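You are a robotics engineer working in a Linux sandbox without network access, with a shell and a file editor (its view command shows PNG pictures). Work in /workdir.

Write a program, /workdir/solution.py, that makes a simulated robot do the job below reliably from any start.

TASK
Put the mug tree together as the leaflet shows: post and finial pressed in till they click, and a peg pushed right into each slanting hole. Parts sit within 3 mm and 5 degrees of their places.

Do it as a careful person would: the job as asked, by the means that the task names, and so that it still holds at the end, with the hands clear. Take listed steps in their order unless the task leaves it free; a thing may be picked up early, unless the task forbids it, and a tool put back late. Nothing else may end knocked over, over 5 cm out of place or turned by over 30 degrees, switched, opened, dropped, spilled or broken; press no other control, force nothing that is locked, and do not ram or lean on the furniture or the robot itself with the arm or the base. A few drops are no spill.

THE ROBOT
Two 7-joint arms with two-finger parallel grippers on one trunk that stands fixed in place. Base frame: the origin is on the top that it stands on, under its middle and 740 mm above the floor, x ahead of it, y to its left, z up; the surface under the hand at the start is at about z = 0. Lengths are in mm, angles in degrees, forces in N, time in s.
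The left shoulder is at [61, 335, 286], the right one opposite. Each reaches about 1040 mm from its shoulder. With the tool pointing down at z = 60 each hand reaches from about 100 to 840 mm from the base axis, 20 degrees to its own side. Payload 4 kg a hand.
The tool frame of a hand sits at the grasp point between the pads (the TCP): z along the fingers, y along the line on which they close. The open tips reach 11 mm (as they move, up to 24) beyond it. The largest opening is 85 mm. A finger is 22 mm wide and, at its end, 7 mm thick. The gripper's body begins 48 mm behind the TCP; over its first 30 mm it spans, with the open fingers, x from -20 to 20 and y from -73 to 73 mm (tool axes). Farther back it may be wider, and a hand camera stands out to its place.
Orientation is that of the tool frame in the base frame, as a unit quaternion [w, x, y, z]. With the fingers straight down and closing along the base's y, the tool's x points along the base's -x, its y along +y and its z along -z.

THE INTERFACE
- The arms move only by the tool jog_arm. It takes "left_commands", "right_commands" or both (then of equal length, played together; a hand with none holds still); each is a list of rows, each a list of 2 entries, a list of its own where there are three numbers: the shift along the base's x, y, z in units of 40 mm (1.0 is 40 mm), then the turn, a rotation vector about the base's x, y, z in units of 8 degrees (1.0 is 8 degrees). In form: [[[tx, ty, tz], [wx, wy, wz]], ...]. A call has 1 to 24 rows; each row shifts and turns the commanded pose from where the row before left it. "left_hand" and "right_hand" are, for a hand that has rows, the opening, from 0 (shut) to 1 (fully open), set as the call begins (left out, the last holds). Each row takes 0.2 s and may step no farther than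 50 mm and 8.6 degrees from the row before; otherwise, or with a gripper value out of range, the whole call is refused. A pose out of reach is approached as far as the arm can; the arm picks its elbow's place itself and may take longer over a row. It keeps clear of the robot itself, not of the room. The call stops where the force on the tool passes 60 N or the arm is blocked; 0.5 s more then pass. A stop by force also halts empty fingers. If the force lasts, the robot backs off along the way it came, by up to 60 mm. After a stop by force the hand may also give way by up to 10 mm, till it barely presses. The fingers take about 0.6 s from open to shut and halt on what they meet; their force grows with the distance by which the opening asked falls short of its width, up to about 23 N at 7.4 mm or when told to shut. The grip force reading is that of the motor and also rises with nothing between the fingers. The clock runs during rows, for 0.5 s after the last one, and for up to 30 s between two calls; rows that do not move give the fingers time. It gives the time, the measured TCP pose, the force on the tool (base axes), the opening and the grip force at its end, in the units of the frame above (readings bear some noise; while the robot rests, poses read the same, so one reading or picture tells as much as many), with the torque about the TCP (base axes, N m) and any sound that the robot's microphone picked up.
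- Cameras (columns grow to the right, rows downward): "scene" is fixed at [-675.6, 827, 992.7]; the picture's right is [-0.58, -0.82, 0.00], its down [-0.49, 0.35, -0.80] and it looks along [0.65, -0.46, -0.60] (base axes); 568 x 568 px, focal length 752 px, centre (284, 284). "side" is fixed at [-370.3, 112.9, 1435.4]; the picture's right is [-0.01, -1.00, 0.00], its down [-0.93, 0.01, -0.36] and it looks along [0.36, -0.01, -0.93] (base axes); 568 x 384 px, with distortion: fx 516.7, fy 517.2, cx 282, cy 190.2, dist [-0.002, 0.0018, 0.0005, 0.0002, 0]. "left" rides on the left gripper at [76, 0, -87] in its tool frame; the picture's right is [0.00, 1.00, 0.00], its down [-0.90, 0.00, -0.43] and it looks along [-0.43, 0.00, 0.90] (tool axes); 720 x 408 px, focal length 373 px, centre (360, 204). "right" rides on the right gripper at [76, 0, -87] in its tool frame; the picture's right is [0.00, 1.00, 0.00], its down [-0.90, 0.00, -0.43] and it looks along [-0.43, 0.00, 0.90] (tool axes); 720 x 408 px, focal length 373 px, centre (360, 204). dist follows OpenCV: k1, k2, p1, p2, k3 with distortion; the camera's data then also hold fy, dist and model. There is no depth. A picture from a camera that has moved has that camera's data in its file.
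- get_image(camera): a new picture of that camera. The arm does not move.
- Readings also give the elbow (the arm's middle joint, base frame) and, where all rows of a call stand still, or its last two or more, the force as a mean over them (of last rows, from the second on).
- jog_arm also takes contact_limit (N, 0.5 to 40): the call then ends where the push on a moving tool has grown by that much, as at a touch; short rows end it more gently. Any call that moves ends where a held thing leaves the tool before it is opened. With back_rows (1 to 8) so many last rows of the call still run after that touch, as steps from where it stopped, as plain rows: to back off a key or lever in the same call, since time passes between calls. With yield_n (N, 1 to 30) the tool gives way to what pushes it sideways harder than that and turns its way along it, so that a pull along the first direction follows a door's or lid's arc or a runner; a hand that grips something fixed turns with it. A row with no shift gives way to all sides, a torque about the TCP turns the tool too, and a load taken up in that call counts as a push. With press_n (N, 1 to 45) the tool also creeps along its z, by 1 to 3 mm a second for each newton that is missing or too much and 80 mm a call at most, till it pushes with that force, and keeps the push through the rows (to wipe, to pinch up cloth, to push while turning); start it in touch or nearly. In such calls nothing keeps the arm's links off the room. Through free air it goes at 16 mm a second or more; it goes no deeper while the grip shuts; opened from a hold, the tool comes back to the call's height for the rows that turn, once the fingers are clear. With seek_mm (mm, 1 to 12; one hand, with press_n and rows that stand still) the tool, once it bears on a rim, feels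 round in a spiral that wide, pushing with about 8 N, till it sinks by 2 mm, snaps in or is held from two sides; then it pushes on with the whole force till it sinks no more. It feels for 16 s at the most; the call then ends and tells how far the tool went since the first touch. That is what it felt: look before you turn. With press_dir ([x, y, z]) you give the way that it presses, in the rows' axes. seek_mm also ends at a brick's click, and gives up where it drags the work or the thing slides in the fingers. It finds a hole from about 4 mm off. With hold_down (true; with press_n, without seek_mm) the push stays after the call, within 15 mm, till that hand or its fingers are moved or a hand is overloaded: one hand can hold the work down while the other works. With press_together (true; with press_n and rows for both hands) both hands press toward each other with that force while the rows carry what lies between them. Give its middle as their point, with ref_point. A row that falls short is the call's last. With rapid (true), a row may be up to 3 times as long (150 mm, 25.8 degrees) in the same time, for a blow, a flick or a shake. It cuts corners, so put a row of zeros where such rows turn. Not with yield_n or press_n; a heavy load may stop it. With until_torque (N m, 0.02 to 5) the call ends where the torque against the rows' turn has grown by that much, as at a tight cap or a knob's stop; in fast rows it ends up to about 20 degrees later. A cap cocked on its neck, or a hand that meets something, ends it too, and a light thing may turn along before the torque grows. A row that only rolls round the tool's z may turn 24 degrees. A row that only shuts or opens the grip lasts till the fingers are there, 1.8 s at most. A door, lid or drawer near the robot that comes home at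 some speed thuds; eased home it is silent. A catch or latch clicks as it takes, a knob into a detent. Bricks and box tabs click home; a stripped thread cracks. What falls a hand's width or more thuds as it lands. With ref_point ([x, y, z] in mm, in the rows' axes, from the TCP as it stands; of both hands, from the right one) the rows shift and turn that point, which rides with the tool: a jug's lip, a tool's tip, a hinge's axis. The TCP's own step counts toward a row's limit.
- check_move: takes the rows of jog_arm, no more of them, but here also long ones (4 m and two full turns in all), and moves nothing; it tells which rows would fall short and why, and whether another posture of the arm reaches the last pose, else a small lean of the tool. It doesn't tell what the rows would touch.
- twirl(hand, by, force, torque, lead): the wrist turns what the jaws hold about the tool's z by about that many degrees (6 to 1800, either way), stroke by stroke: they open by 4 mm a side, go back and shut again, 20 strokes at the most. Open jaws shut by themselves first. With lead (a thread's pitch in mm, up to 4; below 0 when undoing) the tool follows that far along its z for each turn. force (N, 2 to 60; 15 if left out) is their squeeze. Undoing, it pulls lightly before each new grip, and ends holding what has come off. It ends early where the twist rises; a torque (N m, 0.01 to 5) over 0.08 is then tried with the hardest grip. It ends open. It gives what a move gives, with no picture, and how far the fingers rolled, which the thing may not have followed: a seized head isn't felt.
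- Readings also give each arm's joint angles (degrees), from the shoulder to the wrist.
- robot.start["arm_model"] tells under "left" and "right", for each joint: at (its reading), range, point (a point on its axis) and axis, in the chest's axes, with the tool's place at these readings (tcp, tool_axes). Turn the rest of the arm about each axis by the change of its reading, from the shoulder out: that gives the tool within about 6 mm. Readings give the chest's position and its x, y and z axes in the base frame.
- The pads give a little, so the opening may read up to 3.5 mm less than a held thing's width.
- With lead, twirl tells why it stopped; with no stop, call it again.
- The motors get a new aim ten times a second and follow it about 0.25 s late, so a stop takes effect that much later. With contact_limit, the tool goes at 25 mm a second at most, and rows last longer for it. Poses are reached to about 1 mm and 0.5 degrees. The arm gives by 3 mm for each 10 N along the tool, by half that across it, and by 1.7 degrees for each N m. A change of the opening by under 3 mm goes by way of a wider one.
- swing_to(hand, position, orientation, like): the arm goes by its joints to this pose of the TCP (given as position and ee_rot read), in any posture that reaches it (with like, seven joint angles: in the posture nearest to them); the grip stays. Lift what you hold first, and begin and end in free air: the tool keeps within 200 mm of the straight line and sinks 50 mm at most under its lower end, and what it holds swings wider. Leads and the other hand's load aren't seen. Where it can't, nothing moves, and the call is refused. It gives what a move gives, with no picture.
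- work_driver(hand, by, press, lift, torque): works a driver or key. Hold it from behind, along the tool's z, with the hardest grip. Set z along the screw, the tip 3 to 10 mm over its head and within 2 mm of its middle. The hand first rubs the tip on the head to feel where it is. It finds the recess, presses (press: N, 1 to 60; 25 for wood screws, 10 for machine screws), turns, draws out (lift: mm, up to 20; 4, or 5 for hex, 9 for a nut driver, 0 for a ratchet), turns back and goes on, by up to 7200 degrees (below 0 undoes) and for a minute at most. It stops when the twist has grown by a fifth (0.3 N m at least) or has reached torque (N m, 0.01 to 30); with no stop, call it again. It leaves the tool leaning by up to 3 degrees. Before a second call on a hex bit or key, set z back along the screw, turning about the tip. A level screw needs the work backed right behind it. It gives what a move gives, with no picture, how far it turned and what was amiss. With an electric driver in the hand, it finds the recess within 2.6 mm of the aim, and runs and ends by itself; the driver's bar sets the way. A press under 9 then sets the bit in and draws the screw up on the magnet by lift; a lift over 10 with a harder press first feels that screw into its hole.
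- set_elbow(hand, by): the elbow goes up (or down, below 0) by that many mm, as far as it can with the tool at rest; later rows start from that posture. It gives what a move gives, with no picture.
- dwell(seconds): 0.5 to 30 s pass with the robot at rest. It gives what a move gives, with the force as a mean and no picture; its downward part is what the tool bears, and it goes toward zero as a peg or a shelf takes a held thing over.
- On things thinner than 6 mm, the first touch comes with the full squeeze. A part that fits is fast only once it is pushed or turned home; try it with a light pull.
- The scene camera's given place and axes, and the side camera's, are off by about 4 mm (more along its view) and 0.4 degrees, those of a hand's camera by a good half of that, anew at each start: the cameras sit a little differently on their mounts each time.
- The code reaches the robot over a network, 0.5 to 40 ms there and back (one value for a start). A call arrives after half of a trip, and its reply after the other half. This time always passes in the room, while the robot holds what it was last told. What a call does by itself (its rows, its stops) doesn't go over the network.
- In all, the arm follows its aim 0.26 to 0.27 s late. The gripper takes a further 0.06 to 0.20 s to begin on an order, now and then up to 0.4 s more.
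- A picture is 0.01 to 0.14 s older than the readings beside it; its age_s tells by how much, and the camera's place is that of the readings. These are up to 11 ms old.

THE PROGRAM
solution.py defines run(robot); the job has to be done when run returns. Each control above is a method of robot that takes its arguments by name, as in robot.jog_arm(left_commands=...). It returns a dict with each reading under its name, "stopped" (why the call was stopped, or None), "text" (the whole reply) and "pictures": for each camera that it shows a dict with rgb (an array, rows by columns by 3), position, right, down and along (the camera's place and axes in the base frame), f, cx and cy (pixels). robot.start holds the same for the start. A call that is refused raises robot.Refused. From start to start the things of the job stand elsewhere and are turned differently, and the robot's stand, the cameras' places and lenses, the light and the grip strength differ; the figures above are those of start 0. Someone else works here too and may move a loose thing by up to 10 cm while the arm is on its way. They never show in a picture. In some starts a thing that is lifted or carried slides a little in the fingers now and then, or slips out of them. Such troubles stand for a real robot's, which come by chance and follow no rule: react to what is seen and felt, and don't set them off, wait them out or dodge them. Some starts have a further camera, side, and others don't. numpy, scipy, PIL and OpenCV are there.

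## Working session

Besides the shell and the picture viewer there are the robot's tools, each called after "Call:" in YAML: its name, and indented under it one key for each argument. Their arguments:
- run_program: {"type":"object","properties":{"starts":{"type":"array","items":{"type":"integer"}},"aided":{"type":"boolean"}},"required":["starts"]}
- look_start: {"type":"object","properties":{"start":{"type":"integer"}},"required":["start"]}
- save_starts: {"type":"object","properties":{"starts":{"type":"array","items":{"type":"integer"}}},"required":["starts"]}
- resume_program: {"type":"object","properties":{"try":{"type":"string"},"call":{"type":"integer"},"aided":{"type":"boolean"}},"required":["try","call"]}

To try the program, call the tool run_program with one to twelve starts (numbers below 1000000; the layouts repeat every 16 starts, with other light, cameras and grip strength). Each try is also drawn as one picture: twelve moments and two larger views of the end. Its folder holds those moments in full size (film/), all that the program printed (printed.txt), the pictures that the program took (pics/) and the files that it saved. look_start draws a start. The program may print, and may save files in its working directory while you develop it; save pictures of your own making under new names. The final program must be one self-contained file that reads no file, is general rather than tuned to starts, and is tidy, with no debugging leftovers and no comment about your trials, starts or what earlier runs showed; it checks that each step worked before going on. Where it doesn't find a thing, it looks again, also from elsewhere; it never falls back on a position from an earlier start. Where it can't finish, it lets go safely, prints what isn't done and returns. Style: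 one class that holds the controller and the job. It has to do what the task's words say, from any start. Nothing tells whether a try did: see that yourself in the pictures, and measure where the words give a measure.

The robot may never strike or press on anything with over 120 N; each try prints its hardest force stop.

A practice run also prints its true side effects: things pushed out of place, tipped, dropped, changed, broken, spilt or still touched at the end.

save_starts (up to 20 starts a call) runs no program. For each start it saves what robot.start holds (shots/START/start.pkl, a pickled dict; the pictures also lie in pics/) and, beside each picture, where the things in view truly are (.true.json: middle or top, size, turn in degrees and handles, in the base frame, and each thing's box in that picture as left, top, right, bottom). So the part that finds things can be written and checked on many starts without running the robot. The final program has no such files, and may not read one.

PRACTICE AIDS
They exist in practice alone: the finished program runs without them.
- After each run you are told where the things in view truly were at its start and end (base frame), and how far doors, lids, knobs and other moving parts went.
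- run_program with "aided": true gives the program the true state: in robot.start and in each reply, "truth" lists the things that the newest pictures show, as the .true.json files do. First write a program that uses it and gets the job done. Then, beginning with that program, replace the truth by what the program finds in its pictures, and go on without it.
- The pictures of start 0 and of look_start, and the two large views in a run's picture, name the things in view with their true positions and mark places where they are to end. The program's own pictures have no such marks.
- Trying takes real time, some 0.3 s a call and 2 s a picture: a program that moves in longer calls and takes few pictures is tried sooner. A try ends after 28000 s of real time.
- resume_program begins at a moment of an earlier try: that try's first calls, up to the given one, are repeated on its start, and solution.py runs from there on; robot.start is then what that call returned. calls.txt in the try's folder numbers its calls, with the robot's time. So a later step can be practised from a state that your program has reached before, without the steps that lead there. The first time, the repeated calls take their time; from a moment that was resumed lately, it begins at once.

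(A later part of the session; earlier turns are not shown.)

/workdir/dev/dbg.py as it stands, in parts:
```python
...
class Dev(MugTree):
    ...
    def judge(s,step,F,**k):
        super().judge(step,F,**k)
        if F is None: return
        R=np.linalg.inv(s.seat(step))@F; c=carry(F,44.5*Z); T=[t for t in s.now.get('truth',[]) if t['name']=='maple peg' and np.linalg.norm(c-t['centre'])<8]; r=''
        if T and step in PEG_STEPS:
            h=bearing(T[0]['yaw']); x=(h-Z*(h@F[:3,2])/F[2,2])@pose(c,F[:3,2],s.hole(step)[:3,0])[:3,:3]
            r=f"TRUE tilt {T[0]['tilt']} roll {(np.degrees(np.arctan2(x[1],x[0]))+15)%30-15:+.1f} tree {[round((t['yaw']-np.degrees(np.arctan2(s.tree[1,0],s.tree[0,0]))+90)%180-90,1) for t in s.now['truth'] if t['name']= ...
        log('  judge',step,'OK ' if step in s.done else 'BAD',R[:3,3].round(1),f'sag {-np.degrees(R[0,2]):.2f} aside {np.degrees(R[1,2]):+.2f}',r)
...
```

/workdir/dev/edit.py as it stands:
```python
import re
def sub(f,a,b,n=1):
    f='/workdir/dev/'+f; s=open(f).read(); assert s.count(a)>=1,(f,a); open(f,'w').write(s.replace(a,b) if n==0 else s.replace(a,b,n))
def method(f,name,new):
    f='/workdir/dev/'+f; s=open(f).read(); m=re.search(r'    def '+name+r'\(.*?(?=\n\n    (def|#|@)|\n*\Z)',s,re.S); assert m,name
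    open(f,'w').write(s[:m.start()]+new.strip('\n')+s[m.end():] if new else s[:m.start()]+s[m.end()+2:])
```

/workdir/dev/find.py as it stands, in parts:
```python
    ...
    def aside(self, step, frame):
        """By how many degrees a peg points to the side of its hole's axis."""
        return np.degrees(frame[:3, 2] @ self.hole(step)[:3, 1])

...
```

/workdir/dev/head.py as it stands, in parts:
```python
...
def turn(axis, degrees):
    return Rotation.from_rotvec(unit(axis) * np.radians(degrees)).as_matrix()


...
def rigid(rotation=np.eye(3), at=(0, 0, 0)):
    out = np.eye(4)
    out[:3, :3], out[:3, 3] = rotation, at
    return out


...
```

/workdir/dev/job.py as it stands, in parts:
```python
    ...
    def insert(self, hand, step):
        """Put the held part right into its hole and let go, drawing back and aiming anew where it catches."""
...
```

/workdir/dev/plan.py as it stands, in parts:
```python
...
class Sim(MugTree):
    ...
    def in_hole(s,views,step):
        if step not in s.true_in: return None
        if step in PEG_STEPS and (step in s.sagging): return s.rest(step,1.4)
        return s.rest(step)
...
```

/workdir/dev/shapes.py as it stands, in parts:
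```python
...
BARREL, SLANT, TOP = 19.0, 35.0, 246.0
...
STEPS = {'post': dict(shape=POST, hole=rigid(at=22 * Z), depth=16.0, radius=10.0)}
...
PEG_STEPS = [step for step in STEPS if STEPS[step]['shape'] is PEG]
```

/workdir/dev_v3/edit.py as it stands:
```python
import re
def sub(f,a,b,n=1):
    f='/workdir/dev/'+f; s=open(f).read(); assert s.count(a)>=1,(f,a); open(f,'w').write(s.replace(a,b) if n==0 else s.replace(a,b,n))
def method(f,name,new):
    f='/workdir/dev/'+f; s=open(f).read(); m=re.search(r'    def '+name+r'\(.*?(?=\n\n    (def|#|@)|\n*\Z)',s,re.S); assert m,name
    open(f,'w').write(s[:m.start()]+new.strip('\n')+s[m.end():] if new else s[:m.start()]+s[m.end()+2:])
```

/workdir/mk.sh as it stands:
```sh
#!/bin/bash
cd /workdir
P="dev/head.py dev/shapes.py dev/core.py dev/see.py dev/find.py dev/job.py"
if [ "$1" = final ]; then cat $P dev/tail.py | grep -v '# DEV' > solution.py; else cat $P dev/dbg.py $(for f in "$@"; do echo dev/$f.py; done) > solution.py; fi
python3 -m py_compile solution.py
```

```bash
cd /workdir; sed -n 1,260p dev/job.py
```

```text
    # ---------------------------------------------------------------- looking round

    def free_hands(self):
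        return [hand for hand in HANDS if hand not in self.held]

    def overview(self, hand, middle, spread, height, views):
        """A view of the table from high up near some y, from a place unlike those of the earlier views."""
        eyes = self.random.uniform((100, -spread, height), (400, spread, height + 80), (250, 3)) + middle * Y
        targets = (0.4 * eyes[:, 1:2] + 0.6 * middle) * Y + (180, 310)[len(views) % 2] * X
        ups = map(bearing, self.random.uniform(0, 360, len(eyes)))
        tools = np.array(list(map(viewpoint, eyes, targets, ups)))
        apart = cdist(eyes, [(0, 0, 0)] + [view['given'][:3, 3] for view in views]).min(1)
        self.go_to_any(hand, tools, abs(tools[:, 0, 1]) - np.minimum(apart, 250) / 150, 'look over the table')
        return self.look(hand)

    def watch(self, hand, target, axis, distance, views, sweep=np.zeros((0, 4))):
        """A view of an axis from its side, out of line with some views and clear of what the other hand will sweep."""
        ways = np.array([bearing(angle, rise) for angle in range(0, 360, 15) for rise in (8, 20, 33, 46, 60)])
        sights = np.insert(target + np.linspace(25, distance, 16)[:, None] * ways[:, None], 3, 0, 2)
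        partner = np.vstack([self.arm_balls(self.other(hand), empty=True), sweep])
        upright = np.hypot(*(target - self.tree[:3, 3])[:2]) < BARREL
        ways = ways[self.room(sights, np.vstack([partner, *map(self.stand_balls, HANDS)]), ['tree'] * int(upright)) > 8]
        earlier = np.reshape([view['given'][:3, 3] - target for view in views], (-1, 3))
        in_line = (unit(np.cross(axis, ways)) @ unit(np.cross(axis, earlier)).T) ** 6
        extras = np.array([0, 70, 160, 280])
        tools = [viewpoint(target + (distance + extra) * way, target, up) for way in ways for extra in extras
                 for up in (Z, -Z, np.cross(Z, way), np.cross(way, Z))]
        penalties = (2 * (ways @ axis) ** 2 + ways[:, 2] ** 2 + 3 * in_line.sum(1))[:, None] + extras.repeat(4) / 150
        joints, costs = self.rate(hand, np.array(tools)[:, None], self.riders(hand), 15, (), partner)
        self.swing_to_best(hand, joints, costs + penalties.ravel(), 'watch from the side')
        return self.look(hand)

    def inspect(self):
        """Look the tree over from several sides, and take stock of what sits well in its holes."""
        views, middle = [], self.tree[:3, 3] + 160 * Z
        for hand in (2 * self.free_hands())[:2]:
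            for _ in range(2 if self.done - {'post'} else 1):
                views.append(self.watch(hand, middle, Z, 280, views))
            self.park(hand)
        self.locate_tree(views, 180, learn=True)
        frames = {step: self.in_hole(views, step) for step in list(STEPS)[1:]}
        asides = [self.aside(step, frames[step]) for step in PEG_STEPS if frames[step] is not None]
        if len(asides) > 3:
            self.tree = self.tree @ rigid(turn(Z, -np.mean(asides) / np.cos(np.radians(SLANT))))
        for step, frame in frames.items():
            self.judge(step, frame)

    def survey(self):
        """Find the foot and all loose parts afresh, and map what is in the way."""
        views, middle, inspected = [], 0, False
        if self.tree is None:
            views = [self.overview(hand, self.arms[hand]['points'][0, 1], 30, 560, []) for hand in HANDS]
            foot = self.find_foot(views, self.chart(views)[1])
            self.tree = None if foot is None else rigid(at=foot)
        for name in self.loose.keys() - PEG_STEPS:
            self.forget(name)
        for offset in (0, 0, 350, -350):
            middle = middle if self.tree is None else self.tree[1, 3]
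            for hand in self.free_hands():
                self.park(self.other(hand))
                for _ in range(4):
                    views.append(self.overview(hand, middle + offset, 330, 440, views))
            self.park(hand)
            heights, ground = self.chart(views)
            if (foot := self.find_foot(views, ground)) is None:
                continue
            self.set_tree(pose(foot, Z, None if self.tree is None else self.tree[:3, 0]))
            self.locate_tree(views, learn=True)
            if 'post' in self.done and not inspected:
                self.inspect()
            elif not inspected and (frame := self.in_hole(views, 'post')) is not None:
                self.note('post', POST, frame)
            inspected = True
            complete = self.find_parts(views, ground)
            self.set_relief(heights)
            self.fence_verges()
            if complete:
                return
        if not inspected:
            raise RuntimeError('the foot is not to be found')

    # ---------------------------------------------------------------- picking up

    def insertions(self, step, hold, tree=None):
        """Tracks that bring a part from some way out into a step's hole and draw back, at each turn about its axis."""
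        tools = [spun(place, np.arange(FACET / 2, 360, FACET)) @ hold
                 for place in (self.hole(step, tree) @ rigid(at=FAR * Z), self.seat(step, tree))]
        return np.stack(tools + [backed(tools[-1])], 1)

    def rate_insertions(self, hand, step, hold, width, tracks=None):
        """Postures and costs for such tracks, with the other arm taken to be out of the way."""
        balls, tracks = STEPS[step]['shape']['balls'], self.insertions(step, hold) if tracks is None else tracks
        outside = carry(np.linalg.inv(hold), balls[balls[:, 2] > STEPS[step]['depth'] + 25])
        own = np.vstack([hand_balls(width + 20), outside])
        return self.rate(hand, tracks, own, 3, [step], self.elbow_room(self.other(hand)))

    def plan_pick(self, hand, step, name, onward):
        """Ways for a hand to take a part for a step; onward keeps the cost of putting it in with each grasp."""
        shape, frame, plans = STEPS[step]['shape'], self.loose[name]['frame'], []
        upright = name == step or frame[2, 2] > 0.95
        if not upright and any(np.linalg.norm(self.centre(name) - place) < 25 for place in self.missed):
            return plans
        partner = (self.elbow_room if name == step else self.arm_balls)(self.other(hand))
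        frames = spun(frame, np.arange(0, 360, FACET if upright else 6))
        frames = frames[upright | (abs(frames[:, 2, 1]) < 0.72)]
        tilts, lift = abs(frames[:, 2, 1]) * (not upright), LIFT * (frame[:3, 2] if upright else Z) * (name != step)
        for hold, width, cost in shape['standing' if upright else 'lying']:
            if len(plans) > 7 and min(plan['cost'] for plan in plans) < cost + 7:
                break
            opening, tools, key = width + (20 if upright else 9), frames @ hold, (hand, hold.tobytes())
            own = np.vstack([hand_balls(opening), hand_balls(width)[:12]])
            last = self.rolled(step, self.seat(step), frames) @ hold if name == step else shifted(tools, lift)
            joints, costs = self.rate(hand, np.stack([backed(tools), tools, last], 1), own, 1, [name], partner, give=5)
            costs += tilts * 130 / width
            if np.isinf(costs[best := costs.argmin()]):
                continue
            if key not in onward:
                onward[key] = 0 if name == step else self.rate_insertions(hand, step, hold, width)[1].min()
            cost += costs[best] + min(onward[key], 10 if upright else 5)
            plans.append(dict(name=name, shape=shape, hand=hand, grasp=hold, width=width, opening=opening, lift=lift,
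                              frame=frames[best], joints=joints[best], cost=cost, chances=1 + np.isfinite(onward[key])))
        return plans

    def choose(self, step):
        """Ways to take a part for a step, the best first; if there is none, a fallen part is pushed into the open."""
        names = [name for name in self.loose.keys() - STEPS if self.loose[name]['shape'] is STEPS[step]['shape']]
        names, onward = [step] if step in self.loose else sorted(names), {}
        plans = [plan for hand in HANDS for name in names for plan in self.plan_pick(hand, step, name, onward)]
        if plans:
            return sorted(plans, key=lambda plan: plan['cost'])
        self.missed = []
        for name in names:
            if name != step and self.loose[name]['frame'][2, 2] < 0.95:
                with suppress(RuntimeError):
                    self.shove(name)
                    break
        raise RuntimeError(f'no part for the {step} was within sight and reach')

    def fetch(self, step):
        """Take a part for a step with the hand that can best put it in; gives that hand."""
        plans = self.choose(step)
        hand = plans[0]['hand']
        plans = [plan for plan in plans if plan['hand'] == hand]
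        self.missed.append(self.centre(plans[0]['name']))
        self.grip(hand, plans[0]['opening'])
        joints, costs = [plan['joints'] for plan in plans], [plan['cost'] for plan in plans]
        plan = plans[self.swing_to_best(hand, joints, costs, f'take the {step}')]
        if plan['name'] == step:
            places = np.array([plan['frame'], *self.rolled(step, self.seat(step), plan['frame'][None])])
            views = self.watch_hole(hand, step, places @ plan['grasp'], plan['opening'])
            self.locate_tree(views)
            frame = self.in_hole(views, step)
        else:
            middle = rigid(at=self.centre(plan['name']))
            (frame,), (share,) = self.fit(self.past_tree([self.look(hand)]),
                                          [body(plan['shape'], plan['frame'], middle, (3, 3, 0.7, 0.7, 0.7, 2))])
            frame = frame if share > 0.35 else None
        if frame is None:
            raise RuntimeError(f"the {plan['shape']['name']} is not where it was")
        frame = pose(frame[:3, 3], frame[:3, 2], plan['frame'][:3, 0])
        self.take(hand, frame @ plan['grasp'], plan['width'], plan['opening'], plan['shape']['name'])
        hold = np.linalg.inv(frame) @ self.tool(hand)
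        self.held[hand] = dict(plan, grasp=hold, taken=hold)
        self.forget(plan['name'])
        self.missed.pop()
        if plan['name'] != step:
            self.jog(hand, shifted(self.aim[hand], 0.35 * plan['lift']), step=5)
            self.jog(hand, shifted(self.aim[hand], 0.65 * plan['lift']), step=15)
            self.measure(hand, [self.look(hand)])
        return hand

    def take(self, hand, tool, width, opening, what):
        """Go in to a pose along the fingers, and close them there on something of this width."""
        try:
            self.jog(hand, backed(tool), **{hand + '_hand': opening / 85})
            self.jog(hand, tool, step=10, contact_limit=8)
            if self.now['stopped']:
                self.shift(hand, -1.5 * tool[:3, 2])
            if abs(self.grip(hand, 0) - width + 1) > 4:
                raise RuntimeError(f'the fingers missed the {what}')
        except RuntimeError:
            self.release(hand, opening)
            raise

    def carried(self, hand):
        return self.tool(hand) @ np.linalg.inv(self.held[hand]['grasp'])

    def off_pads(self, hand, frame):
        """By how much the held part, if it were at this pose, would miss the pads."""
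        shape, opening = self.held[hand]['shape'], self.opening(hand)
        heights = np.arange(shape['length'])
        x, _, z = carry(np.linalg.inv(self.tool(hand)) @ frame, heights[:, None] * Z).T
        beside = np.maximum(np.abs([x, z - tip_reach(opening) + 19]) - [[11], [19]], 0)
        return max(0, (np.hypot(np.hypot(*beside), opening / 2) - girth(shape, heights)).min())

    def measure(self, hand, views, tilt=None, hasty=False):
        """See how the part sits between the fingers; given a doubt of the tree's tilt, also how the tree stands."""
        part, before, clear, fits = self.held[hand], self.carried(hand), self.past_tree(views), []
        taken = self.tool(hand) @ np.linalg.inv(part['taken'])
        slips = [(shifted(taken, -slip * Z), 1.5) for slip in (0, 7, -7, 14, -14, 21, 28)]
        for frame, widen in [(before, 0.5), (before, 4)] + slips:
            guess = body(part['shape'], frame, self.tool(hand), (2.5, 0.7, 2.5, 1.5, 5, 1.5))
            bodies = [self.search(clear, dict(guess, views=clear), widen, int(100 + 120 * widen))[0]]
            frames, shares = self.fit(views, bodies + ([self.tree_body(tilt)] if tilt else []), (5, 3, 1.5, 0.8))
            shift, spin = np.linalg.norm(gap(before, frames[0]), axis=1)
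            fits.append((shares[0] - self.off_pads(hand, frames[0]) / 10 - (shift + spin) / 400, frames, shares))
            if hasty or fits[-1][0] > 0.66:
                break
        _, frames, shares = max(fits, key=lambda fit: fit[0])
        if shares[0] < 0.3:
            raise RuntimeError(f"the {part['shape']['name']} is not to be seen in the hand")
        part['grasp'] = np.linalg.inv(pose(frames[0][:3, 3], frames[0][:3, 2], before[:3, 0])) @ self.tool(hand)
        if tilt:
            if shares[1] < 0.3:
                raise RuntimeError('the tree is not where it was')
            self.set_tree(frames[1])

    def lanes(self, name):
        """Shifts along the table by which a fallen part can be pushed, and how much room it has after each."""
        balls, along = self.balls[name], self.loose[name]['frame'][:3, 2] * (1, 1, 0)
        ways = along * self.random.choice((-1, 1), (500, 1))
        ways += self.random.normal(0, 1, (500, 3)) * self.random.choice((0.1, 2), (500, 1))
        shifts = unit(ways * (1, 1, 0)) * self.random.uniform(20, 100, (500, 1))
        path = balls + np.multiply.outer(np.linspace(0, 1, 7), np.insert(shifts, 3, 0, 1))[:, :, None]
        stands, skip = np.vstack([self.stand_balls(hand) for hand in HANDS]), [name, 'table']
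        room = self.room(path, stands, skip)
        above = self.room(path[-1, :, :, None] + np.outer((0, 40, 80), (0, 0, 1, 0.3)), stands, skip)
        inland = path[-1, :, :, 0].min(1) > min(balls[:, 0].min(), 20) - 1
        keep = inland & (room.min(0) > min(room[0, 0], 0) - 3)
        return shifts[keep], above[keep].clip(-10, 30).mean(1)

    def shove(self, name):
        """Push a fallen part that is hard to take out into the open, with the shut fingers."""
        (shifts, openness), own, count = self.lanes(name), hand_balls(0), 6000
        if not len(shifts):
            raise RuntimeError(f'the {name} is boxed in')
        lane, aside = self.random.integers(len(shifts), size=count), self.random.uniform(-9, 9, (count, 1))
        ways, centre, balls = unit(shifts[lane]), self.centre(name), self.balls[name]
        tools = nudge(self.random.normal(0, 30, (count, 6)) * (0, 0, 0, 1, 1, 0))
        tools = tools @ spun(pose(0 * Z, -Z), self.random.uniform(0, 360, count))
        tools[:, :3, 3] = centre - 160 * ways + aside * np.cross(Z, ways) - (tip_reach(0) - 4) * tools[:, :3, 2]
        low = carry(tools, own) @ (0, 0, 1, -1)
        tools[:, 2, 3] += max(3, centre[2] - 5) - low.min(1)
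        for _ in range(8):
            tips = carry(tools, own[own[:, 2] > -20]).reshape(-1, 4)
            gaps = (cdist(tips[:, :3], balls[:, :3]) - balls[:, 3] - tips[:, 3:]).reshape(count, -1).min(1)
            tools[:, :3, 3] += (gaps[:, None] - 4) * ways
        pushes = np.hstack([shifts[lane] + 4 * ways, 0 * ways])
        moves = [nudge(share * pushes) @ tools for share in np.linspace(0, 1, 6)]
        tracks = np.stack([backed(tools), *moves, backed(moves[-1])], 1)
        along = ways @ self.loose[name]['frame'][:3, 2]
        penalties = 4 * along ** 2 * (1 - along ** 2) + abs(aside[:, 0]) / 10 + tools[:, 2, 2] - openness[lane] / 6
        usable = np.flatnonzero((gaps < 6) & (own[low.argmin(1), 2] > 10))
        for chunk, hand in itertools.product(np.array_split(usable[np.argsort(penalties[usable])], 12), HANDS):
            joints, costs = self.rate(hand, tracks[chunk], own, 1, [name, 'table'])
            if np.isfinite(costs).any():
                self.grip(hand, 0)
                track = tracks[chunk[self.swing_to_best(hand, joints, costs + penalties[chunk], f'push the {name}')]]
                try:
```

```bash
cd /workdir; sed -n 261,510p dev/job.py; cat dev/tail.py; cat dev/dbg.py
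```

```text
                    self.jog(hand, track[1], step=10, contact_limit=6)
                    return self.lead(hand, track[-2], step=10, contact_limit=6)
                finally:
                    self.release(hand, 0)
        raise RuntimeError(f'the {name} is out of reach')

    def lay_down(self, hand):
        """Lay the held part on an open spot of the table, where either hand can take it afresh."""
        own, part = self.riders(hand), self.held[hand]
        spots = self.tree[:3, 3] + self.random.uniform((-20, -300, 0), (220, 300, 0), (1200, 3))
        pitches = self.random.choice((0, 0, 15), len(spots))
        tools = np.array([pose(spot, bearing(self.random.uniform(0, 360), pitch), way * Z) @ part['grasp']
                          for spot, pitch, way in zip(spots, pitches, itertools.cycle((1, -1)))])
        tools[:, 2, 3] += 1 - (carry(tools, own) @ (0, 0, 1, -1)).min(1)
        tracks = np.stack([shifted(tools, LIFT * Z), tools, backed(tools)], 1)
        joints, costs = self.rate(hand, tracks, own, 25, ['table'])
        costs += pitches / 15 + tools[:, 2, 2] + abs(spots[:, 1] - self.tree[1, 3]) / 300
        self.lead(hand, tools[self.swing_to_best(hand, joints, costs, 'lay the part down')], step=12, contact_limit=5)
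        self.release(hand, part['opening'])

    # ---------------------------------------------------------------- turning the tree

    def effort(self, trees, steps):
        """For poses of the bare tree, how hard the worst of some peg holes is to reach."""
        known, (hold, width, _) = self.balls, PEG['standing'][0]
        tracks = np.vstack([self.insertions(step, hold, tree) for tree in trees for step in steps])
        self.balls = {name: known[name] for name in known.keys() - STEPS} | {'tree': carry(trees[0], TRUNK['balls'])}
        costs = np.min([self.rate_insertions(hand, steps[0], hold, width, tracks)[1] for hand in HANDS], 0)
        self.balls = known
        return costs.reshape(len(trees), len(steps), -1).min(2).max(1)

    def hard_to_reach(self, step):
        """Whether to turn the tree for a peg; the bar is high once there are pegs in it, which that would shake."""
        if step in self.loose:
            return not any(self.plan_pick(hand, step, step, {}) for hand in HANDS)
        steps, bar = (PEG_STEPS, 1.4) if self.filled() == {'post'} else ([step], 3.5)
        return self.effort([self.tree], steps)[0] > bar

    def best_stand(self):
        """The turn and, if that is not enough, the shift of the tree that bring its holes within easy reach."""
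        angles, best = np.arange(-90, 90, 10), (np.inf, 0, 0 * X)
        stands = np.vstack([self.stand_balls(hand) for hand in HANDS])
        for shift in [0 * X] + [40 * bearing(angle) for angle in (0, 60, -60, 120, -120, 180)]:
            tree = shifted(self.tree, shift)
            room = self.room(carry(shifted(tree, 8 * Z), FOOT['balls']), stands, ['tree', 'table', *STEPS])
            if best[0] > 2.3 and (room > 6 or not shift.any()):
                costs = self.effort(spun(tree, angles), PEG_STEPS) + 0.3 * ((angles != 0) | shift.any())
                costs += abs(angles) / 600
                best = min(best, (costs.min(), angles[costs.argmin()], shift), key=lambda stand: stand[0])
        return best[1:]

    def turn_tree(self):
        """Lift the tree by its neck and set it down at its best stand."""
        angle, shift = self.best_stand()
        if not angle and not shift.any():
            return
        grips = spun(pose(self.tree[:3, 3] + (TOP - 2) * Z, -Z), np.arange(0, 360, 30))
        moves = [shifted(grips @ rigid(turn(Z, -share * angle)), share * shift) for share in np.linspace(0, 1, 4)]
        tracks = np.stack([backed(grips), *moves, backed(moves[-1])], 1)
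        rated = {hand: self.rate(hand, tracks, hand_balls(44), 3, ['tree']) for hand in self.free_hands()}
        hand = min(rated, key=lambda hand: rated[hand][1].min())
        self.grip(hand, 44)
        first = grips[self.swing_to_best(hand, *rated[hand], 'turn the tree')]
        self.locate_tree([self.look(hand)])
        self.take(hand, rigid(first[:3, :3], self.tree[:3, 3] + (TOP - 2) * Z), 29, 44, 'neck of the post')
        hold, raised = np.linalg.inv(self.tool(hand)) @ self.tree, shifted(self.aim[hand], 4 * Z)
        try:
            self.jog(hand, raised, shifted(raised @ rigid(turn(Z, -angle)), shift), step=18)
            self.shift(hand, -5 * Z, step=2)
            self.set_tree(self.tool(hand) @ hold)
        finally:
            self.release(hand, 44)
        self.inspect()

    # ---------------------------------------------------------------- putting in

    @staticmethod
    def rolled(step, place, frames):
        """A place in or before a step's hole at the rolls nearest to those of some poses; a peg has an edge down."""
        x = frames[:, :3, 0] @ place[:3, :3]
        rolls = np.degrees(np.arctan2(x[:, 1], x[:, 0]))
        return spun(place, FACET * ((rolls + 4) // FACET + 0.5) if step in PEG_STEPS else rolls)

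    def holding_at(self, hand, step, place):
        """The nearest tool pose that has the held part at such a place."""
        return self.rolled(step, place, self.carried(hand)[None])[0] @ self.held[hand]['grasp']

    def lined_up(self, hand, step, out):
        """The tool pose that has the part so far before its hole; a peg is aimed high, whence it slides down in."""
        return self.holding_at(hand, step, self.hole(step) @ rigid(at=(0.4 * (step in PEG_STEPS), 0, out)))

    def watch_hole(self, hand, step, goals, opening):
        """Set the other camera where it sees from the side how a hand goes through some poses; gives both views."""
        own, hole, tools = self.look(hand), self.hole(step), np.array([*goals, backed(goals[-1])])
        links = self.link_balls(hand, self.converge(hand, [self.joints(hand)] * len(tools), tools)[0])[1]
        sweep = np.vstack([*links, *carry(tools, hand_balls(opening))])
        return [own, self.watch(self.other(hand), carry(hole, 25 * Z), hole[:3, 2], 190, [own], sweep)]

    def both_views(self, at_once=False):
        if not at_once:
            self.call('dwell', seconds=0.5)
        return [self.view(hand, self.robot.get_image(camera=hand)['pictures'][hand]) for hand in HANDS]

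    def offer(self, hand, step):
        """Bring the part just before its hole and line it up by sight."""
        part = self.held[hand]
        self.swing_to_best(hand, *self.rate_insertions(hand, step, part['grasp'], part['width']), f'put in the {step}')
        home = self.lined_up(hand, step, -STEPS[step]['depth'])
        self.measure(hand, self.watch_hole(hand, step, [home], part['opening']), 0.1)
        for _ in range(3):
            self.jog(hand, self.lined_up(hand, step, NEAR), step=10, contact_limit=6)
            self.measure(hand, self.both_views(), 0.1)
            shift, spin = gap(self.tool(hand), self.lined_up(hand, step, NEAR))
            if np.linalg.norm(shift) < 3 and np.linalg.norm(spin) < 2:
                break
        self.jog(hand, self.lined_up(hand, step, NEAR), step=10)

    def press(self, hand, step):
        """Press the post or the finial down; tells whether it clicked."""
        self.heard = ''
        for depth in (self.short_of(step, self.carried(hand)) + 2.5, 2, 2):
            if self.shift(hand, -depth * Z, step=3, contact_limit=12) or 'snap' in self.heard:
                break
        self.shift(hand, np.clip(self.now[hand + '_force'][2] / 2 - 1, 0, 8) * Z)
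        return 'snap' in self.heard

    def enter(self, hand, step):
        """Slide a peg half-way in; tells whether it went in, rather than push the tree before it."""
        self.jog(hand, self.lined_up(hand, step, -ENTRY), step=4)
        before = self.tree
        try:
            self.measure(hand, self.both_views(at_once=True), 1.0, hasty=True)
        except RuntimeError:
            return False
        tip, pushed = self.tip(hand, step), np.linalg.norm((self.hole(step) - self.hole(step, before))[:3, 3])
        self.set_tree(pose(self.tree[:3, 3] * (1, 1, 0), Z, self.tree[:3, 0]))
        return np.hypot(*tip[:2]) < 2.5 and tip[2] < 3 - ENTRY and pushed < 4

    def slide(self, hand, step):
        """Slide a peg home and lower it to its angle of rest, without lingering; tells whether it went in."""
        if self.tip(hand, step)[2] > 3 - ENTRY and not self.enter(hand, step):
            return False
        shares = (0.4, 1) if self.short_of(step, self.carried(hand)) > 3 else (1,)
        places = [self.rest(step, share) @ rigid(at=-0.4 * Z) for share in shares]
        self.jog(hand, *(self.holding_at(hand, step, place) for place in places), step=12)
        return True

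    def insert(self, hand, step):
        """Put the held part right into its hole and let go, drawing back and aiming anew where it catches."""
        try:
            for _ in range(5):
                if not self.inside(hand, step):
                    self.offer(hand, step)
                if (self.slide if step in PEG_STEPS else self.press)(hand, step):
                    return self.release(hand, self.held[hand]['opening'])
                self.draw_out(hand, step)
                self.locate_tree(self.both_views())
            raise RuntimeError(f'the {step} will not go in')
        except RuntimeError:
            if part := self.held.get(hand):
                if np.linalg.norm(self.tip(hand, step)) < 2 * FAR:
                    self.draw_out(hand, step)
                part['chances'] -= 1
                if part['chances'] < 1:
                    self.lay_down(hand)
            raise

    def tip(self, hand, step):
        """Where the held part's tip is, in the frame of a step's hole."""
        return carry(np.linalg.inv(self.hole(step)), self.carried(hand)[:3, 3])

    def inside(self, hand, step):
        tip = self.tip(hand, step)
        return np.hypot(*tip[:2]) < 15 and -30 < tip[2] < 0

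    def draw_out(self, hand, step):
        self.shift(hand, max(FAR - self.tip(hand, step)[2], 0) * self.hole(step)[:3, 2], step=3)

    def carry_out(self, step):
        """One step of the leaflet, from picking up its part to seeing how it sits."""
        if step in PEG_STEPS and self.hard_to_reach(step):
            self.turn_tree()
        if step in self.done:
            return
        hand = next(iter(self.held), None) or self.fetch(step)
        self.insert(hand, step)
        self.done.add(step)
        self.set_tree(self.tree)
        if step in PEG_STEPS:
            views = self.both_views()
            self.locate_tree(views)
            self.judge(step, self.in_hole(views, step), doubt=0.35)
        self.stand_back()
        if step not in PEG_STEPS or step not in self.filled() or self.done >= set(PEG_STEPS):
            self.inspect()

    # ---------------------------------------------------------------- the job

    def stand_back(self):
        """Bring both hands out of the way, keeping hold of a part that is carried."""
        for hand in HANDS:
            if self.opening(hand) < 5:
                self.grip(hand, 20)
        if self.tree is None:
            for hand in HANDS:
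                self.shift(hand, max(10, 400 - self.tool(hand)[2, 3]) * Z, step=45)
            before_stands = [self.stand_balls(hand) + (320, 0, 0, 100) for hand in HANDS]
            balls = np.vstack([*map(self.arm_balls, HANDS), *before_stands])
            low, high = (balls[:, :2] - balls[:, 3:]).min(0) - 20, (balls[:, :2] + balls[:, 3:]).max(0) + 20
            self.fence(high[0], low[1], high[1])
            return
        self.park_both()
        for hand in self.free_hands():
            if self.opening(hand) < 80:
                self.grip(hand, 85)

    def next_step(self, attempts):
        """The first step that is left, or else the first that the part in a hand is good for."""
        left = [step for step in STEPS if step not in self.done and attempts[step] < 6]
        for part in self.held.values():
            left = [step for step in left if STEPS[step]['shape'] is part['shape'] and step not in self.loose]
        return left[0] if left else None

    def assemble(self):
        setbacks, attempts = Counter(), Counter()
        while len(self.done) < len(STEPS) and max(setbacks.values(), default=0) < 10:
            try:
                self.stand_back()
                self.survey()
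                while step := self.next_step(attempts):
                    self.carry_out(step)
                    attempts[step] += 1
                break
            except (RuntimeError, ValueError, self.robot.Refused) as failure:
                print(f'Looking again, since {failure}.')
                setbacks[len(self.done)] += 1
        for action in [partial(self.lay_down, hand) for hand in self.held] + [self.stand_back]:
            try:
                action()
            except (RuntimeError, self.robot.Refused) as failure:
                print(f'Could not clear away, since {failure}.')
        missing = [step for step in STEPS if step not in self.done]
        print(f"Not done: {', '.join(missing)}." if missing else 'The mug tree is put together.')


def run(robot):
    MugTree(robot).assemble()

# ---- development helpers
Failed=RuntimeError
import time, pickle, traceback, os
np.set_printoptions(precision=2, suppress=True, linewidth=200)
LOG=open('log.txt','w'); LOOKS=open('looks.pkl','wb')
def log(*a): print(*a,file=LOG,flush=True)
def extra(r): return [l for l in r['text'].split('\n') if not l.startswith(('left_','right_','chest','time_s')) and 'joints allow' not in l and not l.startswith(('head pan','stops so'))]
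def tr(r,n='m'): return [(t['name'][-4:],t['centre'],t['yaw'],t['tilt']) for t in r.get('truth',[]) if t['name'].startswith(('mug','maple')) and n in t['name']]
def brief(F): return f"{F[:3,3].round(1)} el {np.degrees(np.arcsin(np.clip(F[2,2],-1,1))):.1f} az {np.degrees(np.arctan2(F[1,2],F[0,2])):.1f} yaw {np.degrees(np.arctan2(F[1,0],F[0,0])):.1f}"
class Dev(MugTree):
    ncall=0; nfit=0; quiet=0; depth=0
    def call(s,c,**a):
        try: ret=super().call(c,**a)
        except s.robot.Refused as e: log('   REFUSED',c,np.round(a.get('like',0)),np.round(a.get('position',0)),str(e)[:200]); raise
        except Failed: s.ncall+=1; log('   LOST',s.ncall,extra(s.now)); raise
        s.ncall+=1; r=s.now
        if c=='dwell': return ret
        h=a.get('hand') or ('left' if 'left_commands' in a else 'right')
        d=''
        if c=='swing_to' and abs(s.joints(h)-a['like']).max()>8: d=f"dq {s.joints(h)-a['like']}"
        log('   ',s.ncall,c[:5],h[0],*[f'{k}={float(v):.2f}' for k,v in a.items() if k not in('hand','position','orientation','like','press_dir') and 'commands' not in k],f"t={r['time_s']}",r[h+'_position'],'F',r[h+'_force'],'o',r[h+'_opening'],'q',np.round(s.joints(h)).astype(int).tolist(),d,extra(r) or '')
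        return ret
    def fit(s,views,bodies,*a,**k):
        fr,sh=super().fit(views,bodies,*a,**k)
        if s.quiet: return fr,sh
        s.nfit+=1
        for j,(b,F) in enumerate(zip(bodies,fr)):
            c=carry(F,b['shape']['length']/2*Z); T=[t for t in s.now.get('truth',[]) if b['shape']['name'] in t['name'] and t['name'].startswith('m')]
            if b['shape']['name']=='tree': c=carry(F,126*Z); T=[t for t in s.now.get('truth',[]) if t['name']=='mug tree post']
            t=min(T,key=lambda t:np.linalg.norm(c-t['centre'])) if T else None
            log(f"  fit{s.nfit}",[v['n'] for v in views][:3],b['shape']['name'],brief(F),f"share {sh[j]:.2f}/{s.dbg['expected'][j]:.0f}",'d',s.dbg['state'][12+7*j:18+7*j],t and f"err {(c-t['centre']).round(1)} {t['tilt']} {t['yaw']}")
        if len(views)<=3:
            out=[]; keep=s.mount; s.mount=s.dbg['mount']
            for v in views:
                im=v['rgb'].astype(np.uint8)[...,::-1].copy(); im[v['sight']<150]//=2
                for (w,m),es in zip(s.dbg['marks'],np.split(s.dbg['miss'],np.cumsum([len(m['miss']) for _,m in s.dbg['marks']]))):
                    if w['n']==v['n']:
                        for q,e in zip(m['at']+es[:,None]*m['normals'],es): cv2.circle(im,tuple(int(round(x*16)) for x in q),12,(0,255,0) if abs(e)<1.2 else (0,0,255),-1,cv2.LINE_AA,4)
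                out.append(im)
            s.mount=keep; cv2.imwrite(f'fit{s.nfit:03d}.jpg',np.hstack(out))
        return fr,sh
    def candidates(s,views,shape,ground):
        s.quiet=1; r=sorted(super().candidates(views,shape,ground),key=lambda r:-r[0]); s.quiet=0
        log('  cand',shape['name'],[(round(float(a),2),F[:3,3].round().tolist(),round(float(F[2,2]),1)) for a,F in r[:8]]); return r
    def swing_to_best(s,h,j,c,p):
        log('  best',h,p,np.sort(c)[:3],np.isfinite(c).sum(),len(c)); return super().swing_to_best(h,j,c,p)
    def view(s,h,p):
        v=super().view(h,p); s.ncall+=1; v['n']=s.ncall
        pickle.dump(dict(n=s.ncall,hand=h,now={k:x for k,x in s.now.items() if k!='pictures'},given=v['given'],state={k:getattr(s,k) for k in('mount','mount_doubt','tree','done','table_tint')},held={k:(p['shape']['name'],p['grasp']) for k,p in s.held.items()}),LOOKS); LOOKS.flush()
        return v
    def measure(s,h,v,tilt=None,**k):
        super().measure(h,v,tilt,**k)
        if tilt: log('  tip',carry(np.linalg.inv(s.hole(s.step)),s.carried(h)[:3,3]),'lean',np.degrees((np.linalg.inv(s.hole(s.step))@s.carried(h))[:2,2]),'tree tilt',np.degrees(s.tree[:2,2]))
    def in_hole(s,v,step):
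        s.quiet=len(v)>2 or len(s.done)<2 and step!=getattr(s,'step',0); F=super().in_hole(v,step); s.quiet=0
        if F is None: return F
        return F
    def judge(s,step,F,**k):
        super().judge(step,F,**k)
        if F is None: return
        R=np.linalg.inv(s.seat(step))@F; c=carry(F,44.5*Z); T=[t for t in s.now.get('truth',[]) if t['name']=='maple peg' and np.linalg.norm(c-t['centre'])<8]; r=''
        if T and step in PEG_STEPS:
            h=bearing(T[0]['yaw']); x=(h-Z*(h@F[:3,2])/F[2,2])@pose(c,F[:3,2],s.hole(step)[:3,0])[:3,:3]
            r=f"TRUE tilt {T[0]['tilt']} roll {(np.degrees(np.arctan2(x[1],x[0]))+15)%30-15:+.1f} tree {[round((t['yaw']-np.degrees(np.arctan2(s.tree[1,0],s.tree[0,0]))+90)%180-90,1) for t in s.now['truth'] if t['name']=='mug tree post']}".replace('np.float64','')
        log('  judge',step,'OK ' if step in s.done else 'BAD',R[:3,3].round(1),f'sag {-np.degrees(R[0,2]):.2f} aside {np.degrees(R[1,2]):+.2f}',r)
    def effort(s,t,st):
        r=super().effort(t,st); log('  effort',r); return r
def traced(name):
    f=getattr(Dev,name)
    def g(s,*a,**k):
        t=time.process_time(); log('>',name,*[x for x in a if isinstance(x,str)],f"call {s.ncall} t={s.now['time_s']}")
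        try: return f(s,*a,**k)
        except Failed as e:
            if not hasattr(e,'told'): log('FAILED',name,e); e.told=1
            raise
        finally:
            if name in('survey','carry_out'): log('<',name,f'cpu {time.process_time()-t:.1f}')
    setattr(Dev,name,g)
for n in 'survey inspect fetch shove lay_down turn_tree offer slide press draw_out carry_out'.split(): traced(n)
def run(robot):
    s=Dev(robot); t=time.time()
    try: s.assemble()
    except Exception: log(traceback.format_exc()); print(traceback.format_exc()[-600:])
    log('END',sorted(s.done),time.time()-t,time.process_time(),tr(s.now))
_co=Dev.carry_out
def _carry_out(s,step):
    d={k:v for k,v in s.__dict__.items() if k not in('robot','now','dbg','relief')}; d['relief']=s.relief.astype(np.float16)
    d['loose']={k:dict(p,shape=p['shape']['name']) for k,p in s.loose.items()}; d['held']={k:dict(p,shape=p['shape']['name']) for k,p in s.held.items()}
    import gzip; s.step=step
    if CHECK: pickle.dump(d,gzip.open(f'ck{s.ncall}.gz','wb',1))
    return _co(s,step)
Dev.carry_out=_carry_out; CHECK=False
def rolls(r):
    T=r.get('truth',[]); p=[t for t in T if t['name']=='mug tree post']
    if not p: return ''
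    c=np.array(p[0]['centre']); o={}
    for t in T:
        d=np.array(t['centre'])-c
        if t['name']=='maple peg' and np.hypot(*d[:2])<47 and t['centre'][2]>100:
            az=np.degrees(np.arctan2(d[1],d[0])); k=int(round((az-p[0]['yaw'])/60))%6; e=np.radians(t['yaw']-p[0]['yaw']-60*k)
            o[(0,2,4,1,3,5)[k]]=f"{t['tilt']}/{(np.degrees(np.arctan2(np.sin(e),-np.cos(e)/np.cos(np.radians(t['tilt']))))+15)%30-15:+3.0f}"
    return f"t={r['time_s']:.0f} yaw {p[0]['yaw']:.0f} "+' '.join(o.get(k,'  --  ') for k in range(6))
```

```bash
cd /workdir; python3 - <<'E'
import sys; sys.path.insert(0,'/workdir/dev')
from edit import *
sub('job.py',"""        frames = {step: self.in_hole(views, step) for step in list(STEPS)[1:]}
        asides = [self.aside(step, frames[step]) for step in PEG_STEPS if frames[step] is not None]
        if len(asides) > 3:
            self.tree = self.tree @ rigid(turn(Z, -np.mean(asides) / np.cos(np.radians(SLANT))))
        for step, frame in frames.items():
            self.judge(step, frame)
""","""        asides = [self.aside(step, frame) for step in PEG_STEPS if (frame := self.in_hole(views, step)) is not None]
        if len(asides) > 3:
            self.tree = self.tree @ rigid(turn(Z, -np.mean(asides) / np.cos(np.radians(SLANT))))
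        for step in list(STEPS)[1:]:
            self.judge(step, self.in_hole(views, step))
""")
E
mkdir -p /tmp/snap; cp dev/{head,shapes,core,see,find,job}.py /tmp/snap; cd dev; cat plan.py | head -120; nproc; (SRC=/tmp/snap timeout 500 python3 plan.py l 15 31 9 2>&1 | tail -40)
```

```text
"""offline kinematic regression: python3 plan.py seed0 seed1"""
import os
os.environ['OMP_NUM_THREADS']=os.environ['OPENBLAS_NUM_THREADS']='1'
from off import *
import gzip, traceback, io, contextlib
SRC=os.environ.get('SRC','/workdir/dev')
g={}; exec(compile(''.join(open(f'{SRC}/{f}.py').read() for f in ('head','shapes','core','see','find','job')),'src','exec'),g)
globals().update({k:v for k,v in g.items() if not k.startswith('__')})
Failed=g.get('Failed',RuntimeError)
def layouts():
    out={}
    for r in sorted(glob.glob('/workdir/cks/*.gz')): out[int(os.path.basename(r)[:-3])]=r
    return out
class Sim(MugTree):
    verbose=0
    def setup(s,ck,seed,jitter):
        rng=s.rng=np.random.default_rng(seed); s.random=np.random.default_rng(seed+1)
        d=pickle.load(gzip.open(ck,'rb')); s.ck=d; s.events=[]; s.true_in=set(); s.nroute=0; s.worst={}
        k=rng.integers((-4,-12),(7,13))*jitter; s.off=np.array([k[0]*CELL,k[1]*CELL,0])
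        s.true_relief=ndimage.shift(d['relief'].astype(np.float32),(k[0],k[1],0),order=0,mode='nearest')
        s.true_loose={n:dict(shape=g[p['shape'].upper()],frame=shifted(p['frame'],s.off)) for n,p in d['loose'].items()}
        s.true_tree=shifted(d['tree'],s.off); s.true_bounds=d['bounds']+(0,max(-s.off[1],0),max(s.off[1],0)); s.yawed=False
        stands=np.vstack([s.stand_balls(h) for h in HANDS]); s.relief=None
        b=np.vstack([carry(s.true_tree,TRUNK['balls'])]+[carry(p['frame'],p['shape']['balls']) for p in s.true_loose.values()])
        return s.room(b[None],stands,['table'])[0]>8 or not jitter
    def ev(s,*a):
        s.events.append(' '.join(map(str,a)))
        if s.verbose: print('  !!',*a)
    def look(s,hand): return dict(hand=hand,given=s.tool(hand)@rigid(CAMERA_AXES,CAMERA_AT))
    def both_views(s,at_once=False): return [s.look(h) for h in HANDS]
    def past_tree(s,v): return v
    def fit(s,views,bodies,*a,**k): return [b['frame'] for b in bodies],[1]*len(bodies)
    def measure(s,*a,**k): pass
    def chart(s,views): s.fence(s.true_bounds[0],-s.true_bounds[1],s.true_bounds[2]); return None,None
    def find_foot(s,v,gr): return (s.true_tree if s.tree is None else s.tree)[:3,3]
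    def set_relief(s,h): s.relief=s.true_relief
    def find_parts(s,v,gr):
        for n,p in s.true_loose.items(): s.note(n,p['shape'],p['frame'])
        return True
    def locate_tree(s,views,span=0,learn=False):
        if 'post' in s.done and not s.yawed: s.yawed=True; s.tree=s.tree@rigid(turn(Z,s.rng.uniform(0,360)))
        s.set_tree(s.tree)
    def in_hole(s,views,step):
        if step not in s.true_in: return None
        if step in PEG_STEPS and (step in s.sagging): return s.rest(step,1.4)
        return s.rest(step)
    def watch_hole(s,hand,step,*a):
        v=super().watch_hole(hand,step,*a); H=s.hole(step); w=[unit(x['given'][:3,3]-carry(H,25*Z)) for x in v]
        u=unit(np.cross(H[:3,2],w)); s.angles=getattr(s,'angles',[])+[(round(np.degrees(np.arccos(abs(u[0]@u[1])))),round(np.degrees(np.arccos(abs(w[1]@H[:3,2])))))]
        return v
    def press(s,hand,step):
        s.heard='snap'; return super().press(hand,step) or True
    def insert(s,hand,step):
        n=s.held[hand]['name']; r=super().insert(hand,step); s.true_in.add(step); s.true_loose.pop(n,None)
        s.sagging=getattr(s,'sagging',set())-{step}
        if s.rng.random()<0.15: s.sagging.add(step)
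        if step=='finial' and s.rng.random()<0.5: s.sagging.add(PEG_STEPS[s.rng.integers(6)])
        return r
    def take(s,hand,tool,width,opening,what): s.robot.width=width-1; return super().take(hand,tool,width,opening,what)
    def route(s,hand,goal,*a,**k):
        t=time.process_time(); r=super().route(hand,goal,*a,**k); s.nroute+=1
        s.rt=getattr(s,'rt',Counter()); s.rt[a[0],r is not None]+=1; s.rtime=getattr(s,'rtime',0)+time.process_time()-t
        if r is None and a[0]==2: s.ev('noroute',hand,s.purpose,f'{time.process_time()-t:.0f}s')
        return r
    def swing_to_best(s,h,j,c,p,*a,**k):
        s.purpose=p; c=np.array(c); key=p.split(' the ')[0]; s.worst[key]=min(s.worst.get(key,999),int(np.isfinite(c).sum()))
        if s.verbose: print('  best',h,p,np.sort(c)[:3],np.isfinite(c).sum(),len(c))
        try:
            r=super().swing_to_best(h,j,c,p,*a,**k)
            if key in('put in','take'):
                A,B=s.arm_balls('left'),s.arm_balls('right'); d=(cdist(A[:,:3],B[:,:3])-A[:,3:]-B[:,3]).min()
                if d<25: s.ev('near',p,round(d))
            if key=='watch from' and s.held: s.wcost=max(getattr(s,'wcost',0),c[r])
            return r
        except Failed:
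            s.ev('NOWAY',h,p,getattr(s,'step',''),np.isfinite(c).sum()); 
            if not os.path.exists(f'/tmp/fail_{s.tag}.pkl'): pickle.dump((s.now,{k:v for k,v in s.__dict__.items() if k not in('robot','ck','true_relief')},h,j,c,p),open(f'/tmp/fail_{s.tag}.pkl','wb'))
            raise
    def carry_out(s,step):
        s.step=step
        if s.verbose: print('>',step)
        return super().carry_out(step)
    def turn_tree(s):
        b=s.tree.copy(); r=super().turn_tree()
        if abs(b-s.tree).max()>0.01: s.turns=getattr(s,'turns',0)+1; s.ev('turn',len(s.done),(s.tree-b)[:2,3].round())
        return r
class Fake2(Fake):
    width=0
    def jog_arm(s,**k):
        o={h:k.pop(h+'_hand') for h in HANDS if h+'_hand' in k}; super().jog_arm(**k)
        for h,v in o.items(): s.now[h+'_opening']=85*v if v else s.width
        for h in HANDS:
            if h+'_commands' in k and s.m.slack(h,np.array(s.now[h+'_joint angles']))<-10: s.m.ev('limit',h,s.m.purpose,np.round(s.now[h+'_joint angles']))
        return s.now
def trial(seed,verbose=0):
    L=layouts(); lay=sorted(L)[seed%len(L)]; t=time.process_time()
    for k in range(50):
        R=Fake2(lay); s=Sim(R); R.m=s; s.verbose=verbose; s.tag=seed
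        if s.setup(L[lay],seed*100+k,seed>=len(L)): break
    if os.path.exists(f'/tmp/fail_{seed}.pkl'): os.remove(f'/tmp/fail_{seed}.pkl')
    out=io.StringIO()
    with contextlib.redirect_stdout(sys.stdout if verbose else out):
        try: s.assemble()
        except Exception: print(traceback.format_exc())
    txt=out.getvalue().strip().split('\n')
    print(f"{seed:4d} L{lay:2d} tree {s.true_tree[:2,3].round()} {'OK  ' if len(s.done)==8 else 'FAIL'} swings {R.nswing} turns {getattr(s,'turns',0)} cpu {time.process_time()-t:.0f} route {s.rtime:.0f}s {[(s.rt[e,True],s.rt[e,False]) for e in range(3)]} watch {s.worst.get('watch from')} {s.wcost:.1f}",txt[:-1][:4] or '',s.events[:6] or '',' '.join(f'{a}/{b}' for a,b in s.angles),flush=True)
    return s
if __name__=='__main__':
    if sys.argv[1]=='v': trial(int(sys.argv[2]),1)
    elif sys.argv[1]=='l':
        for seed in sys.argv[2:]: trial(int(seed))
    else:
        for seed in range(*map(int,sys.argv[1:])): trial(seed)
2
  15 L15 tree [ 204. -442.] OK   swings 147 turns 1 cpu 21 route 2s [(86, 7), (1, 0), (0, 0)] watch 0 4.9 ['Looking again, since the left arm finds no way to watch from the side.'] ['turn 1 [ 20. -35.]', 'NOWAY left watch from the side middle peg 2 0'] 60/70 42/87 43/79 56/83 28/54 45/66 61/56 37/70
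  31 L15 tree [ 219. -397.] OK   swings 156 turns 1 cpu 20 route 2s [(92, 4), (0, 0), (0, 0)] watch 17 4.1  ['turn 1 [40.  0.]'] 75/70 69/80 24/78 69/90 60/80 46/74 17/88 53/80 72/74 44/82 71/80
   9 L 9 tree [128.  35.] OK   swings 162 turns 1 cpu 27 route 9s [(84, 49), (2, 12), (2, 1)] watch 51 2.7  ['turn 1 [40.  0.]', 'noroute left take the upper peg 1 1s'] 90/57 62/73 46/85 65/89 49/86 65/74 84/75 37/82 47/89 47/89
```

```bash
cd /workdir; ./mk.sh ck; cd dev; (SRC=/tmp/snap nohup python3 plan.py 0 48 > /tmp/plan_a.txt 2>&1 &)
```

```text
(no output)
```

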